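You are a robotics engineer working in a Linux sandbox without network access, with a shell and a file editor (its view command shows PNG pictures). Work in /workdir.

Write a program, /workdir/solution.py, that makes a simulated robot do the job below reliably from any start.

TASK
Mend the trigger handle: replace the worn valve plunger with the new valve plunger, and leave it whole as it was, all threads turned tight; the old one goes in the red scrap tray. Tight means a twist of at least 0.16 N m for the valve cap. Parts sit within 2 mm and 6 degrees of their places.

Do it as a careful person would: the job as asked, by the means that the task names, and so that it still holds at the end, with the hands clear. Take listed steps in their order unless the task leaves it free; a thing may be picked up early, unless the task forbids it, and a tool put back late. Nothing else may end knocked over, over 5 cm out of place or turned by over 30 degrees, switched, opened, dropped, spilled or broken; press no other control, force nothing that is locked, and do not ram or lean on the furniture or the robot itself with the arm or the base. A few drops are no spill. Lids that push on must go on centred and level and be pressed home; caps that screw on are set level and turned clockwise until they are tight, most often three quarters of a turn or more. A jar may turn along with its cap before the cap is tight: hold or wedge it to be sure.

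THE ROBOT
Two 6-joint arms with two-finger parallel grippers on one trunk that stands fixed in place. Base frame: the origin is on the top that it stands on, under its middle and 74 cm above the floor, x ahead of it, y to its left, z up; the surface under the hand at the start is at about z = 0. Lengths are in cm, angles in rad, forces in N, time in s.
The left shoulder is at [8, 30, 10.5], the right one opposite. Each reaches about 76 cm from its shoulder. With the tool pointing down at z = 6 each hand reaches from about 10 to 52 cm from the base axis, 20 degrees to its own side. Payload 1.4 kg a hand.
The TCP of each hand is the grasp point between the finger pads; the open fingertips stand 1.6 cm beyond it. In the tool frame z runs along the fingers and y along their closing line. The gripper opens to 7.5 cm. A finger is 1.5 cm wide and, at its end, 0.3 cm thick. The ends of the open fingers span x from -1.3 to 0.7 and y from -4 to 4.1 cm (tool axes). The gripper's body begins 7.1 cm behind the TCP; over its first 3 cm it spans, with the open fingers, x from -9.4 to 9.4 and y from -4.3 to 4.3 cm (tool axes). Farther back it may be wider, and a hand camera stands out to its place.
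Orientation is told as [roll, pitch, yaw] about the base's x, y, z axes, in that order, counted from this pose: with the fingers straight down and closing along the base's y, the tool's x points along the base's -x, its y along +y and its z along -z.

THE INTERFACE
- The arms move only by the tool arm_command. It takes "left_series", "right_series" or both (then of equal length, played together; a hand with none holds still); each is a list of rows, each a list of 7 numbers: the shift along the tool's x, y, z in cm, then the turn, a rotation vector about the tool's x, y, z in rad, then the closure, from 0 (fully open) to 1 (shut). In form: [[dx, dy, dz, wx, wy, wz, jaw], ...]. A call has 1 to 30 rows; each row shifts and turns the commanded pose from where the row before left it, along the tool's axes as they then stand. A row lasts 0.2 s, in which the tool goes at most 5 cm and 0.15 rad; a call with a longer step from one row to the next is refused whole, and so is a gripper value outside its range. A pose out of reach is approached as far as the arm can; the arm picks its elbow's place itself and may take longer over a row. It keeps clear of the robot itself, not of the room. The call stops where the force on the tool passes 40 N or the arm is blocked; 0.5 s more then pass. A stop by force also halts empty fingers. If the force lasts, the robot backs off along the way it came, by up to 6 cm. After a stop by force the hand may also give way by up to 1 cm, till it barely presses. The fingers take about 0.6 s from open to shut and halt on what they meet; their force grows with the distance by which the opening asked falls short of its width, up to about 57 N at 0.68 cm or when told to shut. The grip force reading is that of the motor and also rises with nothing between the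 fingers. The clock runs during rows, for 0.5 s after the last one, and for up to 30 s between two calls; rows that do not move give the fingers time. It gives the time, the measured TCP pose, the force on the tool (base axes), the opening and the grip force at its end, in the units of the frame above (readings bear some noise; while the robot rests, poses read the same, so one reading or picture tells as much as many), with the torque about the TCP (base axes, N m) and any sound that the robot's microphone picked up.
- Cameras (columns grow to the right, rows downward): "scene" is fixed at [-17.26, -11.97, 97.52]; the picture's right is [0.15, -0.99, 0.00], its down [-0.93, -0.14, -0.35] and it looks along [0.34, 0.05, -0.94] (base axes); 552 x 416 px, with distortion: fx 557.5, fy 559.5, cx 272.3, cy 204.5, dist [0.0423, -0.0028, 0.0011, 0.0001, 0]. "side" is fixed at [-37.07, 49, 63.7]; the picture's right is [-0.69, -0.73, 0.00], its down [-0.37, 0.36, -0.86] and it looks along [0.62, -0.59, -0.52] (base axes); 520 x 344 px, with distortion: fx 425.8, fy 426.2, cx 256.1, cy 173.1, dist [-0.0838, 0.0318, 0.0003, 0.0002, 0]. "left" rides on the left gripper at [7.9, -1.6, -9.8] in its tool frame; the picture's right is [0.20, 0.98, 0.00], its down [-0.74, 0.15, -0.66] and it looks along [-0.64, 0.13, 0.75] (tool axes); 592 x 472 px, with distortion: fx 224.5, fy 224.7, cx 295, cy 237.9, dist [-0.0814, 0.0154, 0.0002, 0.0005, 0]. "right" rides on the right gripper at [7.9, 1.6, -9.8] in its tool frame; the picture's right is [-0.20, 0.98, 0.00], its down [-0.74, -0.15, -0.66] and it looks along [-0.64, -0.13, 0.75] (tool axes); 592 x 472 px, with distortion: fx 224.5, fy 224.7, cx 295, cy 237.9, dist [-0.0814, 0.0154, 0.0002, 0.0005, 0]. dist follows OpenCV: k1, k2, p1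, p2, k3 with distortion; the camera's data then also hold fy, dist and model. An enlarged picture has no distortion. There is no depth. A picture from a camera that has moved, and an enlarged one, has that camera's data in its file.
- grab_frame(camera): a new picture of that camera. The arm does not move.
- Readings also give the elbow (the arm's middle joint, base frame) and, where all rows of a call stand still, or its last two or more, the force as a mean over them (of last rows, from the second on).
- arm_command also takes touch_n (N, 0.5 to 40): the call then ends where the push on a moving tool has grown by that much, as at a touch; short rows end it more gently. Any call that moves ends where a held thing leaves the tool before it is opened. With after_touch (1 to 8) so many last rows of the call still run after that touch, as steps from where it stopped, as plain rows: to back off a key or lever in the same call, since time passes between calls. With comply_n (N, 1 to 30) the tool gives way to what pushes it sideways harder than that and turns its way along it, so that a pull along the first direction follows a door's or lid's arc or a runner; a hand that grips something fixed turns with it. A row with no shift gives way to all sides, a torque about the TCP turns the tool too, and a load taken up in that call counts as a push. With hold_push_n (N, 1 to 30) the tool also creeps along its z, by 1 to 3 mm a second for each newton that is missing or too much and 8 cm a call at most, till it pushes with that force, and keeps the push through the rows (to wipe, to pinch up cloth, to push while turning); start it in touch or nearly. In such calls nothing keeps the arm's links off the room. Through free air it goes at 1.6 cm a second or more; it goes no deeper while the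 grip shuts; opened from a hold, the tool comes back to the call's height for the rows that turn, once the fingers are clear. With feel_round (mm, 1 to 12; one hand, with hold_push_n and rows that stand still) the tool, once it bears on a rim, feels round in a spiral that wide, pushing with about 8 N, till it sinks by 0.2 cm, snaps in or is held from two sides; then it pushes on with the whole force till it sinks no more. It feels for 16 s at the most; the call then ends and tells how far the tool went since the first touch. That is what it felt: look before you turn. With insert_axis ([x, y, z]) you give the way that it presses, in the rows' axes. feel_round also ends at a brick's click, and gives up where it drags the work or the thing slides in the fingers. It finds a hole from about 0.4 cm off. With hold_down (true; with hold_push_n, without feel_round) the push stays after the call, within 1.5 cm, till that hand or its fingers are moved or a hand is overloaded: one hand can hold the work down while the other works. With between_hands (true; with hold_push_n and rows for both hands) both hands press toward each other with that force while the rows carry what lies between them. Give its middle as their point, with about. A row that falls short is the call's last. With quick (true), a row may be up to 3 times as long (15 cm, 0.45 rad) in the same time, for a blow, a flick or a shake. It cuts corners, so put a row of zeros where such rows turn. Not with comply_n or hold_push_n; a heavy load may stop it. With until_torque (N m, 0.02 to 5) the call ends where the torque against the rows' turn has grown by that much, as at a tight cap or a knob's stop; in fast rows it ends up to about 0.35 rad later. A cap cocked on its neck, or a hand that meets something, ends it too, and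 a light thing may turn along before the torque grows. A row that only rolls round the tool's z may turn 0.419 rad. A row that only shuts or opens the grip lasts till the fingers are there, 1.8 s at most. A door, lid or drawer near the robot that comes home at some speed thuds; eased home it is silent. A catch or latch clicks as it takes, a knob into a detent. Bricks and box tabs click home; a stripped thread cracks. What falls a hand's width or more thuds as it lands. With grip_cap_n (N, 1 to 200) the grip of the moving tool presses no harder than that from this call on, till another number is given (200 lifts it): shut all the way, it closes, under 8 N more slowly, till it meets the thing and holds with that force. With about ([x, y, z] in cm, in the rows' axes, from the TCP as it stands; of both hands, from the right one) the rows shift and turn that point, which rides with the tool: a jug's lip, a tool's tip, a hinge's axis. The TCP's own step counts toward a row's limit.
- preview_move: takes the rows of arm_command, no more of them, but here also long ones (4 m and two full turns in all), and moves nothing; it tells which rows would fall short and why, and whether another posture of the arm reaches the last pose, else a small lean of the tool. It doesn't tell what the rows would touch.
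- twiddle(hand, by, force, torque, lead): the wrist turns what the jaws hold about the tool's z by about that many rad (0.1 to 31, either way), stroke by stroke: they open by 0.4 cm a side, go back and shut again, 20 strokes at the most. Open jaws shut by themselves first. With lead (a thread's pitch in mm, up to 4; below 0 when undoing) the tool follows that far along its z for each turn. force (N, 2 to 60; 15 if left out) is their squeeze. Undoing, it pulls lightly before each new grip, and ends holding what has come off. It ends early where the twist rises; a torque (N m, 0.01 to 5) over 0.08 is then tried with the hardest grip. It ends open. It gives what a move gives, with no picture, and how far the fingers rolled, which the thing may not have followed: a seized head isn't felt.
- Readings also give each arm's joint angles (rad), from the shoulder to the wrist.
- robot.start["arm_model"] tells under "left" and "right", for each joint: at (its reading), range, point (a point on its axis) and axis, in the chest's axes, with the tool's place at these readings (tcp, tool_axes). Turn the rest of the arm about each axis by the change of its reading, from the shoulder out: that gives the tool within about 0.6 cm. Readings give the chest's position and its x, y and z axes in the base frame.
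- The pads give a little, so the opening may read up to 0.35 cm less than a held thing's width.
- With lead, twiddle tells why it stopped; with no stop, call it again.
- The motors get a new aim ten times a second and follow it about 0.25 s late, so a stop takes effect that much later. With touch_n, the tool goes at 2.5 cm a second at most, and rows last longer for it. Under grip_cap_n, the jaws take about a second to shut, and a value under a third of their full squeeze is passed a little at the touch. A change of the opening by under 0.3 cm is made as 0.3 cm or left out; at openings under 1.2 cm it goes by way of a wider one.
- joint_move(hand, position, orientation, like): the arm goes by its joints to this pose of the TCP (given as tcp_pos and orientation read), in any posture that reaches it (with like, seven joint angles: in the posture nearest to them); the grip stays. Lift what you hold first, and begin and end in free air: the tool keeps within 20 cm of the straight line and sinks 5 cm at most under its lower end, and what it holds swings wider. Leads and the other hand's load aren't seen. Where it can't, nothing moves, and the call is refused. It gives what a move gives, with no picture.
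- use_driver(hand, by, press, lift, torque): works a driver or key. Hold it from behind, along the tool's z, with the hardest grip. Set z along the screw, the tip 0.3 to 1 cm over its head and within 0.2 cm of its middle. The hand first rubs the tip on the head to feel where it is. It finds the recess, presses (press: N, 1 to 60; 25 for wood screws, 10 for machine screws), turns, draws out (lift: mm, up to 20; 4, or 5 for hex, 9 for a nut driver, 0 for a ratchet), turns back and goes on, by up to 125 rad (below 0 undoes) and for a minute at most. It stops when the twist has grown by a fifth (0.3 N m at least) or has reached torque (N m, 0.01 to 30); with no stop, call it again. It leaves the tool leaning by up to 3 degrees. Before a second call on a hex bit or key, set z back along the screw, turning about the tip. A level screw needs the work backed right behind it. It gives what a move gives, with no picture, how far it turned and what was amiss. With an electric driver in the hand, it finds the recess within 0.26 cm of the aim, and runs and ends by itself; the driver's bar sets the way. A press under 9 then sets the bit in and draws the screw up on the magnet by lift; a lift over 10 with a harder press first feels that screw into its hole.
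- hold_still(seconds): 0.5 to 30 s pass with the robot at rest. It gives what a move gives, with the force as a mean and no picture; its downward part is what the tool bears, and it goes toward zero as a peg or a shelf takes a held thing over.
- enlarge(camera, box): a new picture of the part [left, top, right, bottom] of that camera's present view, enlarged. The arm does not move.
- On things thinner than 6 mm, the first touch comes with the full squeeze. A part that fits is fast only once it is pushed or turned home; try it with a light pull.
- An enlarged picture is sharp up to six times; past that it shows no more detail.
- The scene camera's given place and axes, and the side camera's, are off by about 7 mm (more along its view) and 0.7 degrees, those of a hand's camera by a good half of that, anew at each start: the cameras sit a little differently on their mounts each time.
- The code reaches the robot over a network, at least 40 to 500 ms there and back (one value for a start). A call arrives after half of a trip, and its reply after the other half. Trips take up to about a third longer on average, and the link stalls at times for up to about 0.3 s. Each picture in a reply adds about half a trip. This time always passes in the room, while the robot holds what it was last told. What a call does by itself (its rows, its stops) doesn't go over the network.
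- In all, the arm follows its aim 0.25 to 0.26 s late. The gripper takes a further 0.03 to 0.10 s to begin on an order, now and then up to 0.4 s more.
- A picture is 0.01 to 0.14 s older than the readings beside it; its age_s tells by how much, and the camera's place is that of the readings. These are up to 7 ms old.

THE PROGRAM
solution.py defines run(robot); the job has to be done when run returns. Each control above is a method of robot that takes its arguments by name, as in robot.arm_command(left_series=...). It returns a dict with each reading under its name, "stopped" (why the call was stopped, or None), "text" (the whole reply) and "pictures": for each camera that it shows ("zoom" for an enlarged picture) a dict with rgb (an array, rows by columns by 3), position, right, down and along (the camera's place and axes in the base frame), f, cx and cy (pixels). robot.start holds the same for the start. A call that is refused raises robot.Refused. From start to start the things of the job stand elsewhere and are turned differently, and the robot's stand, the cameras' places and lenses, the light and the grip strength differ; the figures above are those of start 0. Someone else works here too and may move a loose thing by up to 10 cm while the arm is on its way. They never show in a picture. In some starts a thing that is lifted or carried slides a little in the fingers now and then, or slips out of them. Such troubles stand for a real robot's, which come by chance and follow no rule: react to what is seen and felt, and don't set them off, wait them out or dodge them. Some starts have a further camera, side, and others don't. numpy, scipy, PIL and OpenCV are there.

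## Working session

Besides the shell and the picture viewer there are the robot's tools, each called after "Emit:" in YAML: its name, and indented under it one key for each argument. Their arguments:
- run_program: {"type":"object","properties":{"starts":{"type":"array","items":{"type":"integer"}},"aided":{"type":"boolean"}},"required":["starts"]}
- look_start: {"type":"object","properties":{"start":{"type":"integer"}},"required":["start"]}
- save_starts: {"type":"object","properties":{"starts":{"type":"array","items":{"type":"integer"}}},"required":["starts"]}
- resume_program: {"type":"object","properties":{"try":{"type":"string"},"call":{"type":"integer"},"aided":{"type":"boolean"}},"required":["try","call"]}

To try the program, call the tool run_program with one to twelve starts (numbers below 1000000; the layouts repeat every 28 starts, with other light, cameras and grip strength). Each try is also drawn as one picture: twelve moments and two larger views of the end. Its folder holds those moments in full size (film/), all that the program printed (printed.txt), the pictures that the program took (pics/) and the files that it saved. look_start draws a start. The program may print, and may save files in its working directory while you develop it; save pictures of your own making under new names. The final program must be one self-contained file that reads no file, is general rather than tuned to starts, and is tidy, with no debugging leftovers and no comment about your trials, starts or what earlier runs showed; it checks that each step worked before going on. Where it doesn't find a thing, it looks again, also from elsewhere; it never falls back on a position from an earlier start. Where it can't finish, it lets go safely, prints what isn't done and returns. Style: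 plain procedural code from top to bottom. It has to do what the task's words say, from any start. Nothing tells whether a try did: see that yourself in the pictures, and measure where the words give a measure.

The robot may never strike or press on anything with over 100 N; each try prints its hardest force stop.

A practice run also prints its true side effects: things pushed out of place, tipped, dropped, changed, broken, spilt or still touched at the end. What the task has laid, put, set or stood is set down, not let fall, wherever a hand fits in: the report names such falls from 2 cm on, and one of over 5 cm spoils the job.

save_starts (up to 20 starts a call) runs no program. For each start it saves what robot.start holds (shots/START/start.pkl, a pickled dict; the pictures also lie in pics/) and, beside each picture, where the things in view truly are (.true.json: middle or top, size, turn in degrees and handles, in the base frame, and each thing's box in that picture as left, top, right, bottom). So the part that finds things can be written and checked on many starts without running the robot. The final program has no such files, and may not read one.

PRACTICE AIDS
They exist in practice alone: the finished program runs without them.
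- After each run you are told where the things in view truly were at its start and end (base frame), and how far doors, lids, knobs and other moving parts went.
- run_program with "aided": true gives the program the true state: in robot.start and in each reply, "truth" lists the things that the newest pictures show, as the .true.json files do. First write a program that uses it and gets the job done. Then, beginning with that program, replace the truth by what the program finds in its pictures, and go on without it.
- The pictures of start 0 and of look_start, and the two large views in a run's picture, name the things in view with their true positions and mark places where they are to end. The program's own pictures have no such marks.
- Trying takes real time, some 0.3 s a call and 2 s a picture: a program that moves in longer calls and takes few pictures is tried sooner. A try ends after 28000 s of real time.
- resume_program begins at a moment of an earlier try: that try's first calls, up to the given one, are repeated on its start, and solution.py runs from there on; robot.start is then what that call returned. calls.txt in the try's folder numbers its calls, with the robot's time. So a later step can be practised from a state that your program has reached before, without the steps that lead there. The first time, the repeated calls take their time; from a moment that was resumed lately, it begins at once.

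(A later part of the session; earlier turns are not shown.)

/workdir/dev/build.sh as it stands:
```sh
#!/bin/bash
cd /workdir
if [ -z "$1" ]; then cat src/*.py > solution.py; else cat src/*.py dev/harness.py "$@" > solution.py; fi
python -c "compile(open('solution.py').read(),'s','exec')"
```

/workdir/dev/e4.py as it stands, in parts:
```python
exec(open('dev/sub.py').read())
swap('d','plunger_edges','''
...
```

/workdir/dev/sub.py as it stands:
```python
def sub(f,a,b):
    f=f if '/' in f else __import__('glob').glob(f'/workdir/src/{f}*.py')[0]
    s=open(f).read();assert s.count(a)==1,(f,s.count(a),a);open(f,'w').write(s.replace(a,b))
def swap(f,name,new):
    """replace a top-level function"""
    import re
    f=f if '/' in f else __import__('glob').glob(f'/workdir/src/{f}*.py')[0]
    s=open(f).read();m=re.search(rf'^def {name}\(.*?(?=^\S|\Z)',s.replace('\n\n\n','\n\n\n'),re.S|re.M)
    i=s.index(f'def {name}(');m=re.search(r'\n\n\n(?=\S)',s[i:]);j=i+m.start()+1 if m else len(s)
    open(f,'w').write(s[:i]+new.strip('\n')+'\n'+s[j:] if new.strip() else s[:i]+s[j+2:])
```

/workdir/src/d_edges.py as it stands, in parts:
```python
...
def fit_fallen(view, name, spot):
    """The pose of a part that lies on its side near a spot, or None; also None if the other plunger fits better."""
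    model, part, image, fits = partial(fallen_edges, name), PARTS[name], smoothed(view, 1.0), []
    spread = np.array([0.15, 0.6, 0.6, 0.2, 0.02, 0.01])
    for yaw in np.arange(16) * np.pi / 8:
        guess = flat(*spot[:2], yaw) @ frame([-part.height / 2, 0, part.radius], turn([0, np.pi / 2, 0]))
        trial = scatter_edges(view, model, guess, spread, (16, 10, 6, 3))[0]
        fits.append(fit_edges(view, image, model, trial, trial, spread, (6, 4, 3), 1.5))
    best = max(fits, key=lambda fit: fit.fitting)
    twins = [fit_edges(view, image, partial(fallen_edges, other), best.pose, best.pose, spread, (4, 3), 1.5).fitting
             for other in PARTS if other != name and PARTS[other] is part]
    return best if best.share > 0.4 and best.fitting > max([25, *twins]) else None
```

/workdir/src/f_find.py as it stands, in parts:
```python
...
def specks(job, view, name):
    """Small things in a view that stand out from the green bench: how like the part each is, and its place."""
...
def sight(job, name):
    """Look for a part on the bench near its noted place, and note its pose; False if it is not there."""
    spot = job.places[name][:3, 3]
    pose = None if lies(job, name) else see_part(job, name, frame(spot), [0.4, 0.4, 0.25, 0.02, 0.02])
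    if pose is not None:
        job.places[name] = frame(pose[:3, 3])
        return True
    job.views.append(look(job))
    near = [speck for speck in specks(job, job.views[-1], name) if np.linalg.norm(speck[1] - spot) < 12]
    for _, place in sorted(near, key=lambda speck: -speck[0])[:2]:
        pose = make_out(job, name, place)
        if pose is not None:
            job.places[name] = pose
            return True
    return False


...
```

```bash
cd /workdir && cat src/g_parts.py src/h_cap.py src/i_run.py
```

```text
# ---------------------------------------------------------------- setting down

CARRY = LOW + 0.8       # the height at which a part's foot crosses the bench


def check_hold(job):
    """See how the part sits in the fingers; False if it cannot be made out."""
    arm = job.arm
    for spread in ([0.2, 0.07, 0.25, 0.01, 0.035], [0.45, 0.07, 0.5, 0.01, 0.15]):
        pose = see_part(job, arm.held, tool_now(arm) @ arm.hold, spread)
        if pose is not None:
            arm.hold = inverse(tool_now(arm)) @ pose
            return True
    return False


def lower(job, tool, start, end, pace=0.3):
    """Feel the way down from one height over a pose to another; tells the height at which the tool rests."""
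    for height in np.linspace(start, end, 2 + int((start - end) / pace))[1:]:
        straight(job, over(job.arm, tool, height), free=False)
        left = tool_now(job.arm)[2, 3] - tool[2, 3]
        if left - height > 0.4:
            break
    return left


def let_go(job, lift):
    """Open the fingers without a jerk, and rise."""
    arm = job.arm
    relax(job)
    width, arm.held = arm.gap, None
    set_jaw(job, width + 2)
    rise(job, carry(tool_now(arm), [0, 0, 1.6])[2] + lift)


def crowded(job, spot):
    """Whether the hand's camera shows anything but the bench round a spot."""
    view = look(job)
    view.robot = cv2.erode(view.robot, np.ones((21, 21)))
    job.views.append(view)
    row, column, seen = laid_flat(view, 0)
    near = seen & (np.linalg.norm(BENCH - spot, axis=-1) < 3)
    return (colour_maps(view)[row, column, GREEN][near] < 0.2).sum() * CELL ** 2 > 1.0


def parking_places(job, hold, bare=None):
    """Poses on the bare bench at which a part in this hold can be set down, the handiest first."""
    tried = []
    for spot in bare_spots(job):
        if len(tried) < 50 and all(np.linalg.norm(spot - other) > 3.5 for other in tried):
            tried.append(spot)
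            ways = stances(job, hold, spot, CARRY, [job.arm.held], bare)
            if ways and ways[0][0] < (0.3 if bare is None else 1.5) + 0.1 * len(tried):
                yield ways[0][1]


def park(job, name, rest=None, places=None):
    """Set the held part down on a bare place of the bench, and see that it is there.

    For a part that does not hang upright, rest is the pose in the tool frame that is to come onto one of the places.
    """
    arm = job.arm
    for pose in places or parking_places(job, arm.hold):
        if not get_over(job, pose @ inverse(arm.hold if rest is None else rest), CARRY) or crowded(job, pose[:3, 3]):
            continue
        if rest is None:
            check_hold(job)
        tool = pose @ inverse(arm.hold if rest is None else rest)
        straight(job, over(arm, tool, 0.8))
        settle(job, over(arm, tool, 0.8), 0.15, 2)
        lower(job, tool, 0.8, -0.9)
        job.places[name] = frame((tool_now(arm) @ arm.hold)[:3, 3])
        let_go(job, CARRY)
        if rest is not None or not sight(job, name):
            find(job, name)
        return True
    raise Unfinished(f"there is no bare place for the {name}")


def tray_stance(job):
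    """A tool pose that has the held part's foot on the tray's floor, well inside its rim."""
    arm, options = job.arm, []
    for spot in carry(job.places["tray"], lattice([-2.5, 0, 2.5], [-1, 0, 1], [0.4])):
        for roll in (0, -0.5, 0.5, -1, 1):
            tool = frame(spot, turn([0, 0, bearing(arm, spot) + roll])) @ inverse(arm.hold)
            postures = [leaned(arm, raised(tool, lift)) for lift in (0, CARRY)]
            if all(posture is not None for posture in postures):
                pose = tool_pose(arm.true, postures[0])
                lean = np.linalg.norm(rotvec(tool[:3, :3].T @ pose[:3, :3]))
                off_middle = np.linalg.norm(spot - job.places["tray"][:3, 3])
                options.append((crowding(job, postures, 0)[0].sum() + 3 * lean + 0.1 * (off_middle + roll ** 2), pose))
    if not options:
        raise Unfinished("the scrap tray is out of the hand's reach")
    return min(options, key=lambda option: option[0])[1]


def scrap(job, name):
    """Set the held part down in the tray; False if it is not to be seen there afterwards."""
    arm = job.arm
    for _ in range(4):
        tool = tray_stance(job)
        hover(job, tool, CARRY)
        find_tray(job)
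        foot = carry(inverse(job.places["tray"]) @ tool @ arm.hold, [0, 0, 0])
        if (np.abs(foot[:2]) < [4, 2.3]).all():
            straight(job, raised(tool, 1.2))
            lower(job, tool, 1.2, -1.5, 0.4)
            let_go(job, CARRY)
            return in_tray(job)
    raise Unfinished(f"the scrap tray did not stay in its place for the {name}")


def lift_of(job, name):
    """How far a part has to rise from its seat to be clear of what stays in the valve."""
    below = [PARTS[other].seat + PARTS[other].height for other in job.stack if other != name]
    return max([NECK + 0.3] + below) + 0.7 - PARTS[name].seat


def valve_stances(job, name, hold):
    return stances(job, hold, job.valve + PARTS[name].seat * UP, lift_of(job, name), ["valve", name])


def stir(job, tool, height):
    """Slide the held part round on what it has met, bearing lightly, till it sinks; tells the tool's height."""
    middle = over(job.arm, tool, height - 0.45)
    for radius in (0.15, 0.3):
        circle = [frame(shift) @ middle for shift in radius * spokes_at(np.arange(9) * np.pi / 4)]
        postures = [leaned(job.arm, pose, job.arm.angles) for pose in [*circle, middle]]
        follow(job, [posture for posture in postures if posture is not None], free=False)
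        left = lower(job, tool, height - 0.45, height - 0.7)
        if left < height - 0.4:
            break
    return left


def insert(job, name):
    """Lower the held part into its seat in the valve; where it will not go in, park it to be gripped anew."""
    arm, lift = job.arm, lift_of(job, name)
    for attempt in range(4):
        ways = valve_stances(job, name, arm.hold)
        ways = [pose for cost, pose in ways if cost < ways[0][0] + 0.3]
        if not ways:
            break
        pose = ways[5 * attempt % len(ways)]
        hover(job, pose @ inverse(arm.hold), lift)
        check_hold(job)
        tool = pose @ inverse(arm.hold)
        straight(job, over(arm, tool, lift - 0.4))
        if settle(job, over(arm, tool, lift - 0.4), 0.05) > 0.5:
            continue
        height = lower(job, tool, lift - 0.4, -0.4)
        for _ in range(2):
            if height > 0.35:
                sunk = stir(job, tool, height)
                if sunk > height - 0.4:
                    break
                height = lower(job, tool, sunk, -0.4)
        if height < PARTS[name].leeway:
            job.stack.append(name)
            let_go(job, lift)
            return True
        straight(job, over(arm, tool, lift))
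    park(job, name)
    return False


# ---------------------------------------------------------------- picking up

TURN_UP = 1.4       # a lying part that is turned up so far and set down finds its foot by itself


def choose_grip(job, name):
    """The part's pose and its hold in the hand that leave the arm the most room, there and at the valve."""
    options = []
    for lean in (0, 0.15, -0.15, 0.3, -0.3, 0.45, 0.6):
        hold = hold_of(name, lean)
        at_valve = valve_stances(job, name, hold)
        here = at_valve if name in job.stack else stances(job, hold, job.places[name][:3, 3], CARRY, [name])
        if here:
            options.append((here[0][0] + (at_valve[0][0] if at_valve else 20) + 4 * abs(lean), here[0][1], hold))
            if options[-1][0] < 0.6:
                break
    if not options:
        raise Unfinished(f"the {name} is out of the hand's reach")
    return min(options, key=lambda option: option[0])[1:]


def close_on(job, name, pose, lift):
    """Shut the fingers on a part that is at a pose, and lift it; False if they did not get it."""
    arm, part = job.arm, PARTS[name]
    set_jaw(job, 0, part.force)
    if abs(arm.gap - part.width) < 0.3:
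        arm.held, arm.hold = name, inverse(tool_now(arm)) @ pose
        arm.hold[1, 3] = 0
        job.places.pop(name, None)
        job.stack = [other for other in job.stack if other != name]
    else:
        set_jaw(job, part.width + 2.2)
    straight(job, raised(tool_now(arm), lift), 0.4)
    return arm.held == name


def take_from_valve(job, name):
    """Draw a part out of the valve; False if the fingers do not find it there."""
    arm, lift = job.arm, lift_of(job, name)
    set_jaw(job, PARTS[name].width + 2.2)
    for _ in range(2):
        pose, hold = choose_grip(job, name)
        tool = pose @ inverse(hold)
        hover(job, tool, lift)
        straight(job, tool)
        settle(job, tool)
        if close_on(job, name, pose, lift):
            rise(job, pose[2, 3] + lift + (0 if check_hold(job) else 1))
            return True
    return False


def fallen_grips(job, name, lying):
    """Ways to grip a part that lies at a pose, the best first; the fingers square up one that they take askew.

    Leaning fingers can turn it up; where they have no room, it can only be laid elsewhere. A grip has the tool's
    pose and, in its frame, the part's pose (hold) and the pose that is to come onto the bench (rest).
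    """
    arm, part, grips = job.arm, PARTS[name], []
    bare = bare_map(job, carry(lying, part.height / 2 * UP))
    x, y, _ = carry(lying, part.grip * UP)
    ways = np.vstack([lattice([-0.55, -0.45, -0.35], [0], [np.pi]), lattice([0.6, 0.7, 0.8], [0], [0]),
                      lattice([0, 0.25], [0, -0.45, 0.45], [0, np.pi])])
    for lean, skew, about_face in ways:
        pose = flat(x, y, skew) @ flat(-x, -y, 0) @ lying
        to_foot = np.arctan2(-pose[1, 2], -pose[0, 2])
        height = max(part.radius, 0.6 * np.cos(lean) + 0.85 * abs(np.sin(lean)))
        tool, stands = gripping([x, y, height], to_foot + about_face, lean), abs(lean) > 0.3
        low = reach(arm, tool)
        high = None if low is None else leaned(arm, raised(tool, CARRY), low)
        if high is not None:
            cost, room = crowding(job, [low, high], -0.5, [name], part.width + 2.4, bare if stands else None)
            rest = hold_of(name, lean - np.sign(lean) * TURN_UP) if stands else inverse(tool) @ flat(x, y, to_foot)
            if room.min() > 0.3:
                grips.append(SimpleNamespace(tool=tool, hold=inverse(tool) @ pose, rest=rest, stands=stands,
                                             cost=cost.sum() + (-abs(lean) if stands else 10 + lean + 3 * abs(skew))))
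    return sorted(grips, key=lambda grip: grip.cost)


def plan_standing(job, name):
    """A grip on a lying part, and places where it will then stand, or lie so that it can be turned up."""
    bare = bare_map(job)
    for grip in fallen_grips(job, name, job.places[name])[:8]:
        places = (place for place in parking_places(job, grip.rest, bare) if grip.stands
                  or any(later.stands for later in fallen_grips(job, name, place @ inverse(grip.rest) @ grip.hold)))
        places = list(islice(places, 3))
        if places:
            return grip, places
    raise Unfinished(f"the {name} has fallen where the hand cannot pick it up")


def stand_up(job, name):
    """Pick a lying part up, with the fingertips just off the bench, and set it down again."""
    grip, places = plan_standing(job, name)
    hover(job, grip.tool, CARRY)
    straight(job, raised(grip.tool, 1))
    settle(job, raised(grip.tool, 1), 0.15, 3)
    straight(job, raised(grip.tool, lower(job, grip.tool, 1, -0.9) + 0.15), free=False)
    if close_on(job, name, tool_now(job.arm) @ grip.hold, CARRY):
        park(job, name, grip.rest, places)
    else:
        find(job, name)


def come_down_to(job, name):
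    """Bring the open fingers round a standing part, looking on the way; its pose, or None if it is elsewhere."""
    pose, hold = choose_grip(job, name)
    hover(job, pose @ inverse(hold), CARRY)
    for height in (1.2, 0):
        seen = sight(job, name)
        if not seen or lies(job, name) or np.linalg.norm(job.places[name][:3, 3] - pose[:3, 3]) > 0.5 + height:
            rise(job, CARRY)
            if not seen:
                find(job, name)
            return None
        pose[:3, 3] = job.places[name][:3, 3]
        straight(job, raised(pose @ inverse(hold), height))
    return pose if settle(job, pose @ inverse(hold), 0.08) < 0.4 else None


def take_from_bench(job, name):
    for _ in range(9):
        set_jaw(job, PARTS[name].width + 2.4)
        if lies(job, name):
            stand_up(job, name)
            continue
        pose = come_down_to(job, name)
        if pose is not None and close_on(job, name, pose, CARRY):
            check_hold(job)
            return
    raise Unfinished(f"the {name} could not be picked up")


# ---------------------------------------------------------------- turning the cap

PITCH = 0.2 / (2 * np.pi)       # how far the cap rises for each rad
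TIGHT = 0.21                    # the twist in N m, beyond all friction, at which the cap counts as tight
TIGHT_SEAT = 6.0                # the height of the cap's foot when it is screwed home


def on_cap(job, foot, roll):
    """The tool's pose on the cap, whose foot is at a height."""
    spot = job.valve + foot * UP
    return frame(spot, turn([0, 0, bearing(job.arm, spot) + roll])) @ inverse(hold_of("cap", 0))


def stroke_range(job):
    """The longest run of rolls through which the hand is free to turn the cap."""
    rolls, best, run_of = np.linspace(-1.5, 1.5, 21), [], []
    postures = [reach(job.arm, on_cap(job, TIGHT_SEAT, roll)) for roll in rolls]
    rooms = [-np.inf if posture is None else crowding(job, posture, ignore=["valve"], gap=5)[1][0]
             for posture in postures]
    for roll, room in zip(rolls, rooms):
        run_of = run_of + [roll] if room > np.clip(max(rooms) - 0.9, -1, 0.3) else []
        best = max(best, run_of, key=len)
    if len(best) < 5:
        raise Unfinished("the hand has no room to turn the cap")
    return best[0], best[-1]


def roll_round(job, foot, start, end, lead=0.0, **options):
    """Roll the tool round the valve's axis, rising with the thread if it has a lead."""
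    postures = [job.arm.angles]
    for roll in np.linspace(start, end, 2 + int(abs(end - start) / 0.13))[1:]:
        postures.append(leaned(job.arm, on_cap(job, foot + lead * (roll - start), roll), postures[-1]))
    return follow(job, postures[1:], not lead, **options)


def grip_cap(job, foot, roll, force):
    """Shut the fingers on the cap on the valve; False, with the fingers open again, if they do not find it."""
    for _ in range(2):
        settle(job, on_cap(job, foot, roll), 0.12, 3)
        set_jaw(job, 0, force)
        if abs(job.arm.gap - PARTS["cap"].width) < 0.35:
            return True
        set_jaw(job, 5)
    rise(job, valve_top(job) + 1)
    return False


def come_to_cap(job, foot, roll):
    set_jaw(job, 5)
    hover(job, on_cap(job, foot, roll), 2.8)
    straight(job, on_cap(job, foot, roll))


def unscrew(job):
    """Turn the cap back, stroke by stroke, till a light pull lifts it; False if it is not on the valve."""
    arm, (first, last), cap = job.arm, stroke_range(job), PARTS["cap"]
    turned, foot = 0.0, TIGHT_SEAT
    come_to_cap(job, foot, first)
    while turned < 45:
        if not grip_cap(job, foot, first, 45 if turned == 0 else cap.force):
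            return False
        roll_round(job, foot, first, last, PITCH)
        turned += last - first
        foot = min(TIGHT_SEAT + PITCH * turned, cap.seat)
        relax(job)
        arm.held, arm.hold, before = "cap", hold_of("cap", 0), tool_now(arm)
        straight(job, over(arm, before, 1.0), free=False)
        if tool_now(arm)[2, 3] - before[2, 3] > 0.6:
            job.stack.remove("cap")
            for height in (2.0, lift_of(job, "cap")):
                straight(job, over(arm, before, height), 0.4)
            check_hold(job)
            rise(job, cap.seat + lift_of(job, "cap"))
            return True
        straight(job, on_cap(job, foot, last), free=False)
        arm.held = None
        set_jaw(job, 4.8)
        roll_round(job, foot, last, first)
    raise Unfinished("the cap did not come off")


def twist_now(job, notable):
    """The twist on the tool about the upright; a notable one is read several times."""
    twists = [job.arm.torque[2]]
    while twists[0] > notable and len(twists) < 3:
        send(job, [])
        twists.append(job.arm.torque[2])
    return np.mean(twists)


def screw_down(job):
    """Turn the cap clockwise till it takes clearly more twist than while it ran freely; False if that is too soon."""
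    arm, (last, first), seat = job.arm, stroke_range(job), PARTS["cap"].seat
    turned, foot, twists = 0.0, seat, [0.12]
    come_to_cap(job, foot, first)
    while turned < 32 and grip_cap(job, foot, first, 32 if turned < 21 else 45):
        rolls = np.linspace(first, last, 2 + int((first - last) / 0.55))
        for start, end in zip(rolls, rolls[1:]):
            roll_round(job, foot - 0.1, start, end, PITCH)
            turned += start - end
            foot = max(seat - PITCH * turned, TIGHT_SEAT)
            twists.append(twist_now(job, np.median(twists) + 0.15))
            if twists[-1] > np.median(twists) + TIGHT:
                let_go(job, 3.5)
                return foot < TIGHT_SEAT + 0.25
            if arm.gap < 2:
                break
        set_jaw(job, 4.8)
        roll_round(job, foot, end, first)
    rise(job, valve_top(job) + 1)
    return False


# ---------------------------------------------------------------- the job

def make_job(robot):
    start = robot.start
    return SimpleNamespace(robot=robot, arm=make_arm(start, "right"), other=make_arm(start, "left"), places={},
                           stack=["worn plunger", "spring", "cap"], shift=np.eye(4), views=[], recent=0,
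                           cameras=[name for name in ("scene", "side") if name in start["pictures"]])


def get_ready(job):
    survey(job)
    calibrate(job)
    search(job, "new plunger")
    if "tray" not in job.places:
        find_tray(job)


def pick_up(job, name, lost):
    """Take a part from the valve or the bench; one that was lost from sight is looked for first."""
    if name in job.stack:
        if unscrew(job) if name == "cap" else take_from_valve(job, name):
            return
        job.stack.remove(name)
        lost = True
    if lost:
        find(job, name)
    take_from_bench(job, name)


def after_slip(job, name):
    """Take the empty fingers clear. A part that fell near the valve is first felt for in it."""
    spot = tool_now(job.arm)[:3, 3] * [1, 1, 0]
    near_valve = np.linalg.norm(spot - job.valve) < 10
    if near_valve and name not in job.stack:
        job.stack.append(name)
    if not near_valve:
        job.places[name] = frame(spot)
    set_jaw(job, PARTS[name].width + 2.2)
    rise(job, valve_top(job) + 1 if near_valve else CARRY)


def move(job, name, put_down):
    """Pick a part up and put it down as told, again and again till that has worked."""
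    for attempt in range(6):
        try:
            pick_up(job, name, lost=attempt > 0)
            if put_down(job, name):
                return
        except Slipped as trouble:
            print(f"Picking up again: {trouble}.")
            after_slip(job, name)
            if put_down is scrap and name not in job.stack and in_tray(job):
                del job.places[name]
                return
    raise Unfinished(f"the {name} could not be brought to its place")


def close_valve(job):
    """Set the cap on and screw it tight; one that jams early or does not take is set on anew."""
    for _ in range(3):
        move(job, "cap", insert)
        if screw_down(job):
            return
    raise Unfinished("the cap did not go down its thread")


def withdraw(job):
    """Set down whatever is still held, and take the open hand clear."""
    arm = job.arm
    try:
        if arm.held:
            park(job, arm.held)
    except Unfinished:
        if arm.held:
            lower(job, tool_now(arm), 0, -tool_now(arm)[2, 3])
    arm.held = None
    set_jaw(job, max(arm.gap, 5))
    rise(job, 14)


def run(robot):
    job = make_job(robot)
    steps = [("find the handle, the new plunger and the tray", get_ready),
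             ("take the cap off", move, "cap", park),
             ("take the spring out", move, "spring", park),
             ("put the worn plunger in the scrap tray", move, "worn plunger", scrap),
             ("put the new plunger in", move, "new plunger", insert),
             ("put the spring back", move, "spring", insert),
             ("screw the cap on tight", close_valve)]
    try:
        while steps:
            _, step, *details = steps[0]
            step(job, *details)
            del steps[0]
    except (Unfinished, robot.Refused) as trouble:
        print(f"Stopped: {trouble}. Not done: {'; '.join(step[0] for step in steps)}.")
    try:
        withdraw(job)
    except (Unfinished, robot.Refused) as trouble:
        print(f"The hand could not be taken clear: {trouble}.")
```

```bash
cd /workdir && cp -r src dev/src_ctx8 && python - <<'EOF'
exec(open('dev/sub.py').read())
sub('d','return best if best.share > 0.4 and best.fitting > max([25, *twins]) else None','return best if best.share > (0.4 if name == "spring" else 0.52) and best.fitting > max([25, *twins]) else None')
sub('f','''    near = [speck for speck in specks(job, job.views[-1], name) if np.linalg.norm(speck[1] - spot) < 12]
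    for _, place in sorted(near, key=lambda speck: -speck[0])[:2]:
''','''    found = [(likeness, np.linalg.norm(place - spot), place) for likeness, place in specks(job, job.views[-1], name)]
    near = [(distance / 10 - likeness, place) for likeness, distance, place in found if distance < 12]
    for _, place in sorted(near, key=lambda speck: speck[0])[:2]:
''')
EOF
cat dev/harness.py; cat dev/none.py; cat dev/sum.py; dev/build.sh dev/none.py; sed -n '/c458/,$p' runs/030_start13/trace.txt | cut -c1-170 | head -70
```

```text
# ================= development harness =================
import pickle,time,traceback,sys,functools
np.set_printoptions(precision=2,suppress=True,linewidth=220)
LOG=[];DEV=SimpleNamespace(truth={},now={},clock=0,job=None,tag='',calls=0,depth=0,stack=[])
class Spy:
    def __init__(s,robot): s._r=robot;s.start=robot.start;s.Refused=robot.Refused;s.see(robot.start)
    def see(s,r):
        DEV.clock=r.get('clock',DEV.clock);DEV.reply=r
        if 'truth' in r and r.get('pictures'):
            DEV.now={t['name']:t for t in r['truth'] if 'centre' in t};DEV.truth.update(DEV.now)
        if r is not s.start:
            ex=[l for l in r['text'].split('\n') if l and l.split(':')[0] not in r and not l.startswith('truth') and 'joints allow' not in l]
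            if ex and not r.get('pictures'): P('   !!',ex)
    def __getattr__(s,k):
        def f(**a):
            r=getattr(s._r,k)(**a);DEV.calls+=1;s.see(r)
            if k=='joint_move': P('RESYNC')
            return r
        return f
TRACE=open('trace.txt','w');_print=print
def P(*a): _print(f'[{DEV.clock:.0f}s c{DEV.calls}]'+' '*len(DEV.stack),*a,file=TRACE,flush=True)
def print(*a,**k): _print(*a,**k);P(*a)
def brief(x):
    if isinstance(x,np.ndarray) and x.shape==(4,4): return f'{x[:3,3]} tilt{np.degrees(x[:2,2]).round(1)}'
    if isinstance(x,(float,np.floating)): return f'{x:.2f}'
    if isinstance(x,(tuple,list)): return '('+', '.join(brief(y) for y in x)+')'
    return str(x)
def state(job):
    a=job.arm;t=tool_now(a)
    return f'tcp {brief(t)} slack {(slack_of(a)*1e3).round().astype(int)} gap {a.gap}'+(f' foot {brief(t@a.hold)}' if a.held else '')
TN={'cap':'valve cap','spring':'valve spring','new plunger':'new valve plunger','worn plunger':'worn valve plunger'}
def true_of(name):
    t=DEV.now.get(TN[name]);return f"TRUE {t['centre']} tilt {t.get('tilt')} z {t.get('foot_top_z')}" if t else ''
_look=look
def look(job,camera=None,box=None):
    v=_look(job,camera,box);a=job.arm
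    LOG.append(dict(tag='/'.join(DEV.stack),cam=camera or a.hand,box=box,jpg=cv2.imencode('.png',v.rgb)[1],pose=v.pose.copy(),lens=v.lens,dist=v.dist,angles=a.angles.copy(),heading=a.heading.copy(),slack=slack_of(a),tcp=a.tcp.copy(),true=a.true,camera=a.camera,gap=a.gap,held=a.held,hold=a.hold,truth=DEV.now,clock=DEV.clock,call=DEV.calls,places=dict(job.places),stack=list(job.stack),tool=tool_now(a)))
    return v
MOVES=[];_note=note
def note(job,reply):
    a=job.arm;before=a.angles;cmd=a.command
    try: return _note(job,reply)
    finally: MOVES.append(dict(tag='/'.join(DEV.stack),clock=DEV.clock,call=DEV.calls,before=before,q=a.angles,slack=slack_of(a),band=a.band.copy(),F=a.force,T=a.torque,gap=a.gap,held=a.held,tool=tool_now(a)))
_fit_part=fit_part
def fit_part(view,name,guess,spread,lowest=0.0):
    f=_fit_part(view,name,guess,spread);LOG[-1].setdefault('fits',[]).append(dict(name=name,guess=guess,spread=spread,lowest=lowest,fit=f))
    P('fit',name,f'share {f.share:.2f} n {f.fitting} at {brief(f.pose)} d {(f.pose-guess)[:3,3]}' if f else 'NONE',true_of(name));return f
_fit_fallen=fit_fallen
def fit_fallen(view,name,spot):
    f=_fit_fallen(view,name,spot);P('fallen',name,f'share {f.share:.2f} at {brief(f.pose)}' if f else 'NOT',true_of(name));return f
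def trace(name,show_state=False,enter=False):
    fn=globals()[name]
    def w(job,*a,**k):
        DEV.job=job;args=' '.join(brief(x) for x in a if not(isinstance(x,np.ndarray) and x.shape in((4,4),(6,))))
        if enter: P('>',name,args);snap(job)
        DEV.stack.append(name)
        try: r=fn(job,*a,**k)
        finally: DEV.stack.pop()
        P(name,args,'->',brief(r),state(job) if show_state else '');return r
    globals()[name]=w
def snap(job):
    d={k:v for k,v in vars(job).items() if k!='robot'}
    d['views']=[SimpleNamespace(**{**vars(v),'maps':None}) for v in job.views]
    d['start']={k:v for k,v in job.robot.start.items()}
    pickle.dump(d,open(f'job_{DEV.calls}.pkl','wb'))
for _n in('search','unscrew','park','take_from_valve','take_from_bench','scrap','insert','screw_down','stand_up','after_slip','find'):
    if _n in globals(): trace(_n,enter=True)
for _n in('settle','lower','stir','close_on','travel','roll_round'): trace(_n,True)
for _n in('lookout','sight','crowded','stroke_range','twist_now','in_tray'): trace(_n)
_cal=calibrate
def calibrate(job):
    DEV.stack.append('cal');P({k:step_of(v)[[0,1,5]] for k,v in job.places.items()});_cal(job);DEV.stack.pop();a=job.arm
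    P('cal',a.hand,np.degrees(a.read.zero-a.true.zero).round(1),'H',step_of(job.places['handle'])[[0,1,5]],true_of('cap'))
_run=run
def run(robot):
    try: _run(Spy(robot))
    except Exception: traceback.print_exc(file=sys.stdout)
    pickle.dump(LOG,open('log.pkl','wb'));pickle.dump(MOVES,open('moves.pkl','wb'));P('END')

def restore(robot,run_name,call):
    d=pickle.load(open(f'/workdir/runs/{run_name}/job_{call}.pkl','rb'));now=robot.start
    robot.start=d.pop('start',None) or pickle.load(open(f"/workdir/shots/{run_name.split('start')[1]}/start.pkl",'rb'))
    job=SimpleNamespace(robot=robot,**d);DEV.calls=call;before=job.arm.tcp;take_readings(job.arm,now);P('restored, off by',(job.arm.tcp-before)[:3,3]);return job
def catch_up(job,run_name,call):
    """bring a restored job's arm to the state after a later call"""
    m=[m for m in pickle.load(open(f'/workdir/runs/{run_name}/moves.pkl','rb')) if m['call']<=call][-1];a=job.arm
    a.command=tool_pose(a.read,m['q']+m['slack']);a.band=m['band'];a.held=m['held'];a.jaw=1.0 if m['gap']<2.95 else round(1-m['gap']/7.5,3);DEV.calls=call

import sys,glob,re
for d in sorted(glob.glob(f'/workdir/runs/{sys.argv[1]}_*'),key=lambda d:int(d.split('start')[1])):
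    try: T=open(d+'/trace.txt').read().split('\n')
    except Exception: print(d,'no trace');continue
    n=lambda p:sum(bool(re.search(p,l)) for l in T)
    print(d.split('/')[-1],T[-2][:16],'stir',n(r'\] *stir'),'none',n('NONE'),'resync',n('RESYNC'),'!!',n('!!'),'search',n('> search'),[l.split('->')[1].strip() for l in T if re.search(r'\] *screw_down',l)],open(d+'/printed.txt').read()[-200:].strip())
[859s c458]    crowded [ 10. -12.   0.] -> False 
[864s c460]    settle 0.15 2 -> 0.13 tcp [ 10.35 -11.61   3.47] tilt[-22.  -30.1] slack [ 13  19  15  12 -15  11] gap 1.23 foot [  9.43 -12.88   0.68] tilt[-6.8 -9.6]
[866s c462]    lower 0.80 -0.90 -> 0.74 tcp [ 10.36 -11.63   3.41] tilt[-22.  -30.1] slack [  9  27  20 -28   0   7] gap 1.23 foot [  9.43 -12.89   0.62] tilt[-6.8 -9.6]
[871s c465]    > find spring
[873s c466]      travel  -> True tcp [  9.47 -12.86  11.3 ] tilt[0.2 0.2] slack [  8 -18  23 -19  18 -15] gap 3.23
[873s c466]     lookout [  9.43 -12.89   0.62] -> True 
[873s c467]      fit spring share 0.55 n 41 at [  9.9  -12.39   0.33] tilt[ 0.1 -1.2] d [ 0.46  0.51 -0.29] TRUE [10.2, -12.5, 1.3] tilt 0 z [0.0, 2.6]
[873s c467]     sight spring -> True 
[873s c467]    find spring -> None 
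[873s c467]   park spring ([ 10. -12.   0.] tilt[0. 0.], [34. -8.  0.] tilt[0. 0.], [  6. -12.   0.] tilt[0. 0.]) -> True 
[873s c467]  stand_up spring -> None 
[878s c469]  travel  -> True tcp [  9.95 -12.39   8.41] tilt[-0.4 -0.5] slack [ -3   6  22 -18 -12  22] gap 3.73
[878s c470]   fit spring share 0.63 n 39 at [  9.87 -12.32   0.29] tilt[-0.2 -0.9] d [-0.03  0.07 -0.04] TRUE [10.2, -12.5, 1.3] tilt 0 z [0.0, 2.6]
[878s c470]  sight spring -> True 
[882s c472]   fit spring share 0.58 n 94 at [  9.99 -12.24   0.24] tilt[-0.7 -0.9] d [ 0.12  0.09 -0.06] TRUE [10.2, -12.5, 1.3] tilt 0 z [0.0, 2.6]
[882s c472]  sight spring -> True 
[885s c473]  settle 0.08 -> 0.06 tcp [  9.94 -12.22   3.16] tilt[-0.1 -0.1] slack [ -5   7  18 -11  -2 -16] gap 3.73
[892s c475]  close_on spring 5.30 -> True tcp [ 10.04 -12.28   8.39] tilt[-0.1 -0.1] slack [ -1 -16 -26  18  -2  -7] gap 1.26 foot [ 10.08 -12.23   5.54] tilt[ 0. -0.]
[892s c476]  fit spring share 0.81 n 109 at [ 10.16 -12.17   5.51] tilt[-1.5 -0.4] d [ 0.08  0.06 -0.03] TRUE [10.3, -12.3, 6.6] tilt 1 z [5.2, 7.9]
[892s c476] take_from_bench spring -> None 
[892s c476] > insert spring
[898s c477]  travel  -> True tcp [ 38.71 -24.16  12.08] tilt[-1.  1.] slack [ -3  32 -59  36 -13 -18] gap 1.26 foot [ 38.83 -24.12   9.21] tilt[-0.5 -0.2]
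[898s c478]  fit spring share 0.57 n 81 at [ 38.88 -24.12   9.18] tilt[-0.7 -0.2] d [ 0.05 -0.01 -0.03] TRUE [38.9, -24.5, 10.6] tilt 0 z [9.3, 11.9]
[908s c485]  settle 0.05 -> 0.07 tcp [ 39.04 -24.2   11.75] tilt[-1.5  0.8] slack [  1   2  16   5 -13   1] gap 1.26 foot [ 39.18 -24.17   8.85] tilt[-0.1  0. ]
[920s c495]  lower 2.60 -0.40 -> 0.02 tcp [ 39.05 -24.18   9.13] tilt[-1.5  0.7] slack [  2   9  29 -24   8  -7] gap 1.25 foot [ 39.18 -24.15   6.22] tilt[-0.1  0.1]
[925s c498] insert spring -> True 
[925s c498] > take_from_bench cap
[926s c499]  > stand_up cap
[933s c500]   travel  -> True tcp [ 19.67 -14.28   7.7 ] tilt[35.7  8. ] slack [ 16 -12  14 -13  27  26] gap 5.34
[935s c501]   settle 0.15 3 -> 0.16 tcp [ 19.57 -14.14   3.12] tilt[35.8  7.3] slack [  6   1  18 -17  18   8] gap 5.34
[944s c508]   lower 1 -0.90 -> -0.43 tcp [ 19.56 -14.17   1.83] tilt[35.9  8.1] slack [ -6  18  32 -44 -12  -2] gap 5.33
[951s c511]   close_on cap 5.30 -> True tcp [ 19.52 -14.24   7.4 ] tilt[35.7  7.5] slack [ -4 -12 -24  13   4   9] gap 2.91 foot [ 22.03 -13.69   6.8 ] tilt[-55.9 -12.4]
[951s c511]   > park cap ([ 42. -14.   0.] tilt[0. 0.], [ 38. -10.   0.] tilt[0. 0.], [ 8. -8.  0.] tilt[0. 0.])
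[957s c512]    travel  -> True tcp [ 41.75 -13.26   8.47] tilt[ 16.  -32.7] slack [ -6  21 -22  18  28 -18] gap 2.91 foot [ 41.83 -13.32   5.83] tilt[  4.  -10.7]
[957s c513]    crowded [ 42. -14.   0.] -> False 
[961s c514]    settle 0.15 2 -> 0.05 tcp [ 41.75 -13.37   3.44] tilt[ 15.8 -33.4] slack [-3 19  8 -4 24 -9] gap 2.91 foot [ 41.8  -13.49   0.8 ] tilt[ 4.7 -9.7]
[964s c517]    lower 0.80 -0.90 -> 0.58 tcp [ 41.75 -13.44   3.25] tilt[ 15.6 -33.5] slack [ -9  30  16 -23 -20 -13] gap 2.91 foot [ 41.8  -13.56   0.61] tilt[ 4.8 -9.6]
[971s c521]    > find cap
[975s c522]      travel  -> True tcp [ 41.67 -13.48  10.34] tilt[-1.3 -0.3] slack [ -5 -33 -27  18 -14  25] gap 4.91
[975s c522]     lookout [ 41.8  -13.56   0.61] -> True 
[975s c523]      fit cap share 0.81 n 141 at [ 41.35 -13.31   0.54] tilt[ 0.9 -0.6] d [-0.45  0.25 -0.07] TRUE [41.8, -13.5, 1.6] tilt 0 z [0.0, 3.2]
[975s c523]     sight cap -> True 
[975s c523]    find cap -> None 
[975s c523]   park cap ([ 42. -14.   0.] tilt[0. 0.], [ 38. -10.   0.] tilt[0. 0.], [ 8. -8.  0.] tilt[0. 0.]) -> True 
[975s c523]  stand_up cap -> None 
[979s c525]  travel  -> True tcp [ 41.26 -13.44   8.1 ] tilt[-1.3 -1.1] slack [  7 -40  25 -24  16 -11] gap 5.31
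[979s c526]   fit cap share 0.82 n 143 at [ 41.45 -13.22   0.45] tilt[ 0.7 -0.6] d [ 0.09  0.09 -0.09] TRUE [41.8, -13.5, 1.6] tilt 0 z [0.0, 3.2]
[979s c526]  sight cap -> True 
[982s c528]   fit cap share 0.91 n 159 at [ 41.6  -13.11   0.29] tilt[ 1.  -0.8] d [ 0.16  0.11 -0.15] TRUE [41.8, -13.5, 1.6] tilt 0 z [0.0, 3.2]
[982s c528]  sight cap -> True 
[989s c533]  settle 0.08 -> 0.12 tcp [ 41.61 -13.11   3.07] tilt[-0.1 -0.1] slack [-10 -34  -2  -2   1   2] gap 5.31
[995s c535]  close_on cap 5.30 -> True tcp [ 41.75 -12.88   8.56] tilt[ 0.2 -0. ] slack [  5 -12 -15  13   1   9] gap 2.88 foot [ 41.74 -12.89   5.76] tilt[-0.2 -0.1]
[995s c536]  fit cap share 0.96 n 156 at [ 41.71 -12.87   5.74] tilt[-0.2 -0.6] d [-0.03  0.02 -0.02] TRUE [41.9, -13.2, 7.1] tilt 1 z [5.4, 8.7]
[995s c536] take_from_bench cap -> None 
[995s c536] > insert cap
[998s c537]  travel  -> True tcp [ 38.77 -24.15  12.12] tilt[ 4.8 -0.7] slack [-13 -21  -1  -7   8   4] gap 2.88 foot [ 38.96 -24.16   9.32] tilt[-5.   0.1]
[998s c538]  fit cap share 0.91 n 148 at [ 38.93 -24.16   9.37] tilt[-5.2  0.1] d [-0.03  0.    0.05] TRUE [38.9, -24.4, 10.8] tilt 6 z [9.0, 12.6]
[1006s c544]  settle 0.05 -> 0.01 tcp [ 39.19 -24.17  11.86] tilt[4.1 0.1] slack [ -8   8 -23   6  -6   1] gap 2.88 foot [ 39.32 -24.14   9.11] tilt[-4.4 -0.7]
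[1018s c554]  lower 2.50 -0.40 -> 0.08 tcp [ 39.23 -24.14   9.43] tilt[-0.2 -0.5] slack [-4 33  7  3  8 15] gap 2.9 foot [ 39.15 -24.13   6.68] tilt[-0.1 -0.1]
[1022s c557] insert cap -> True 
[1022s c557] > screw_down 
[1022s c557]  stroke_range  -> (-1.50, 1.50) 
[1028s c559]  travel  -> True tcp [ 39.33 -24.06  12.34] tilt[-0.   0.4] slack [  9 -30  16 -14  -8 -22] gap 4.9
[1033s c563]  settle 0.12 3 -> 0.10 tcp [ 39.18 -24.1    9.57] tilt[ 0.3 -0. ] slack [  0  -6  11   2  -2 -20] gap 4.9
[1037s c565]  roll_round 6.50 1.50 1.00 0.03 -> True tcp [ 39.16 -24.11   9.56] tilt[-0.2 -0.1] slack [ -7  18 -15   7 -13  29] gap 2.88
[1037s c565]  twist_now 0.27 -> 0.13 
[1039s c566]  roll_round 6.48 1.00 0.50 0.03 -> True tcp [ 39.15 -24.08   9.57] tilt[0. 0.] slack [ -8  22 -19  12 -12  30] gap 2.9
[1039s c566]  twist_now 0.28 -> 0.12 
[1040s c567]  roll_round 6.47 0.50 0.00 0.03 -> True tcp [ 39.16 -24.11   9.56] tilt[ 0.1 -0.1] slack [ -7  21 -18  12  -6  26] gap 2.9
[1040s c567]  twist_now 0.27 -> 0.15 
```

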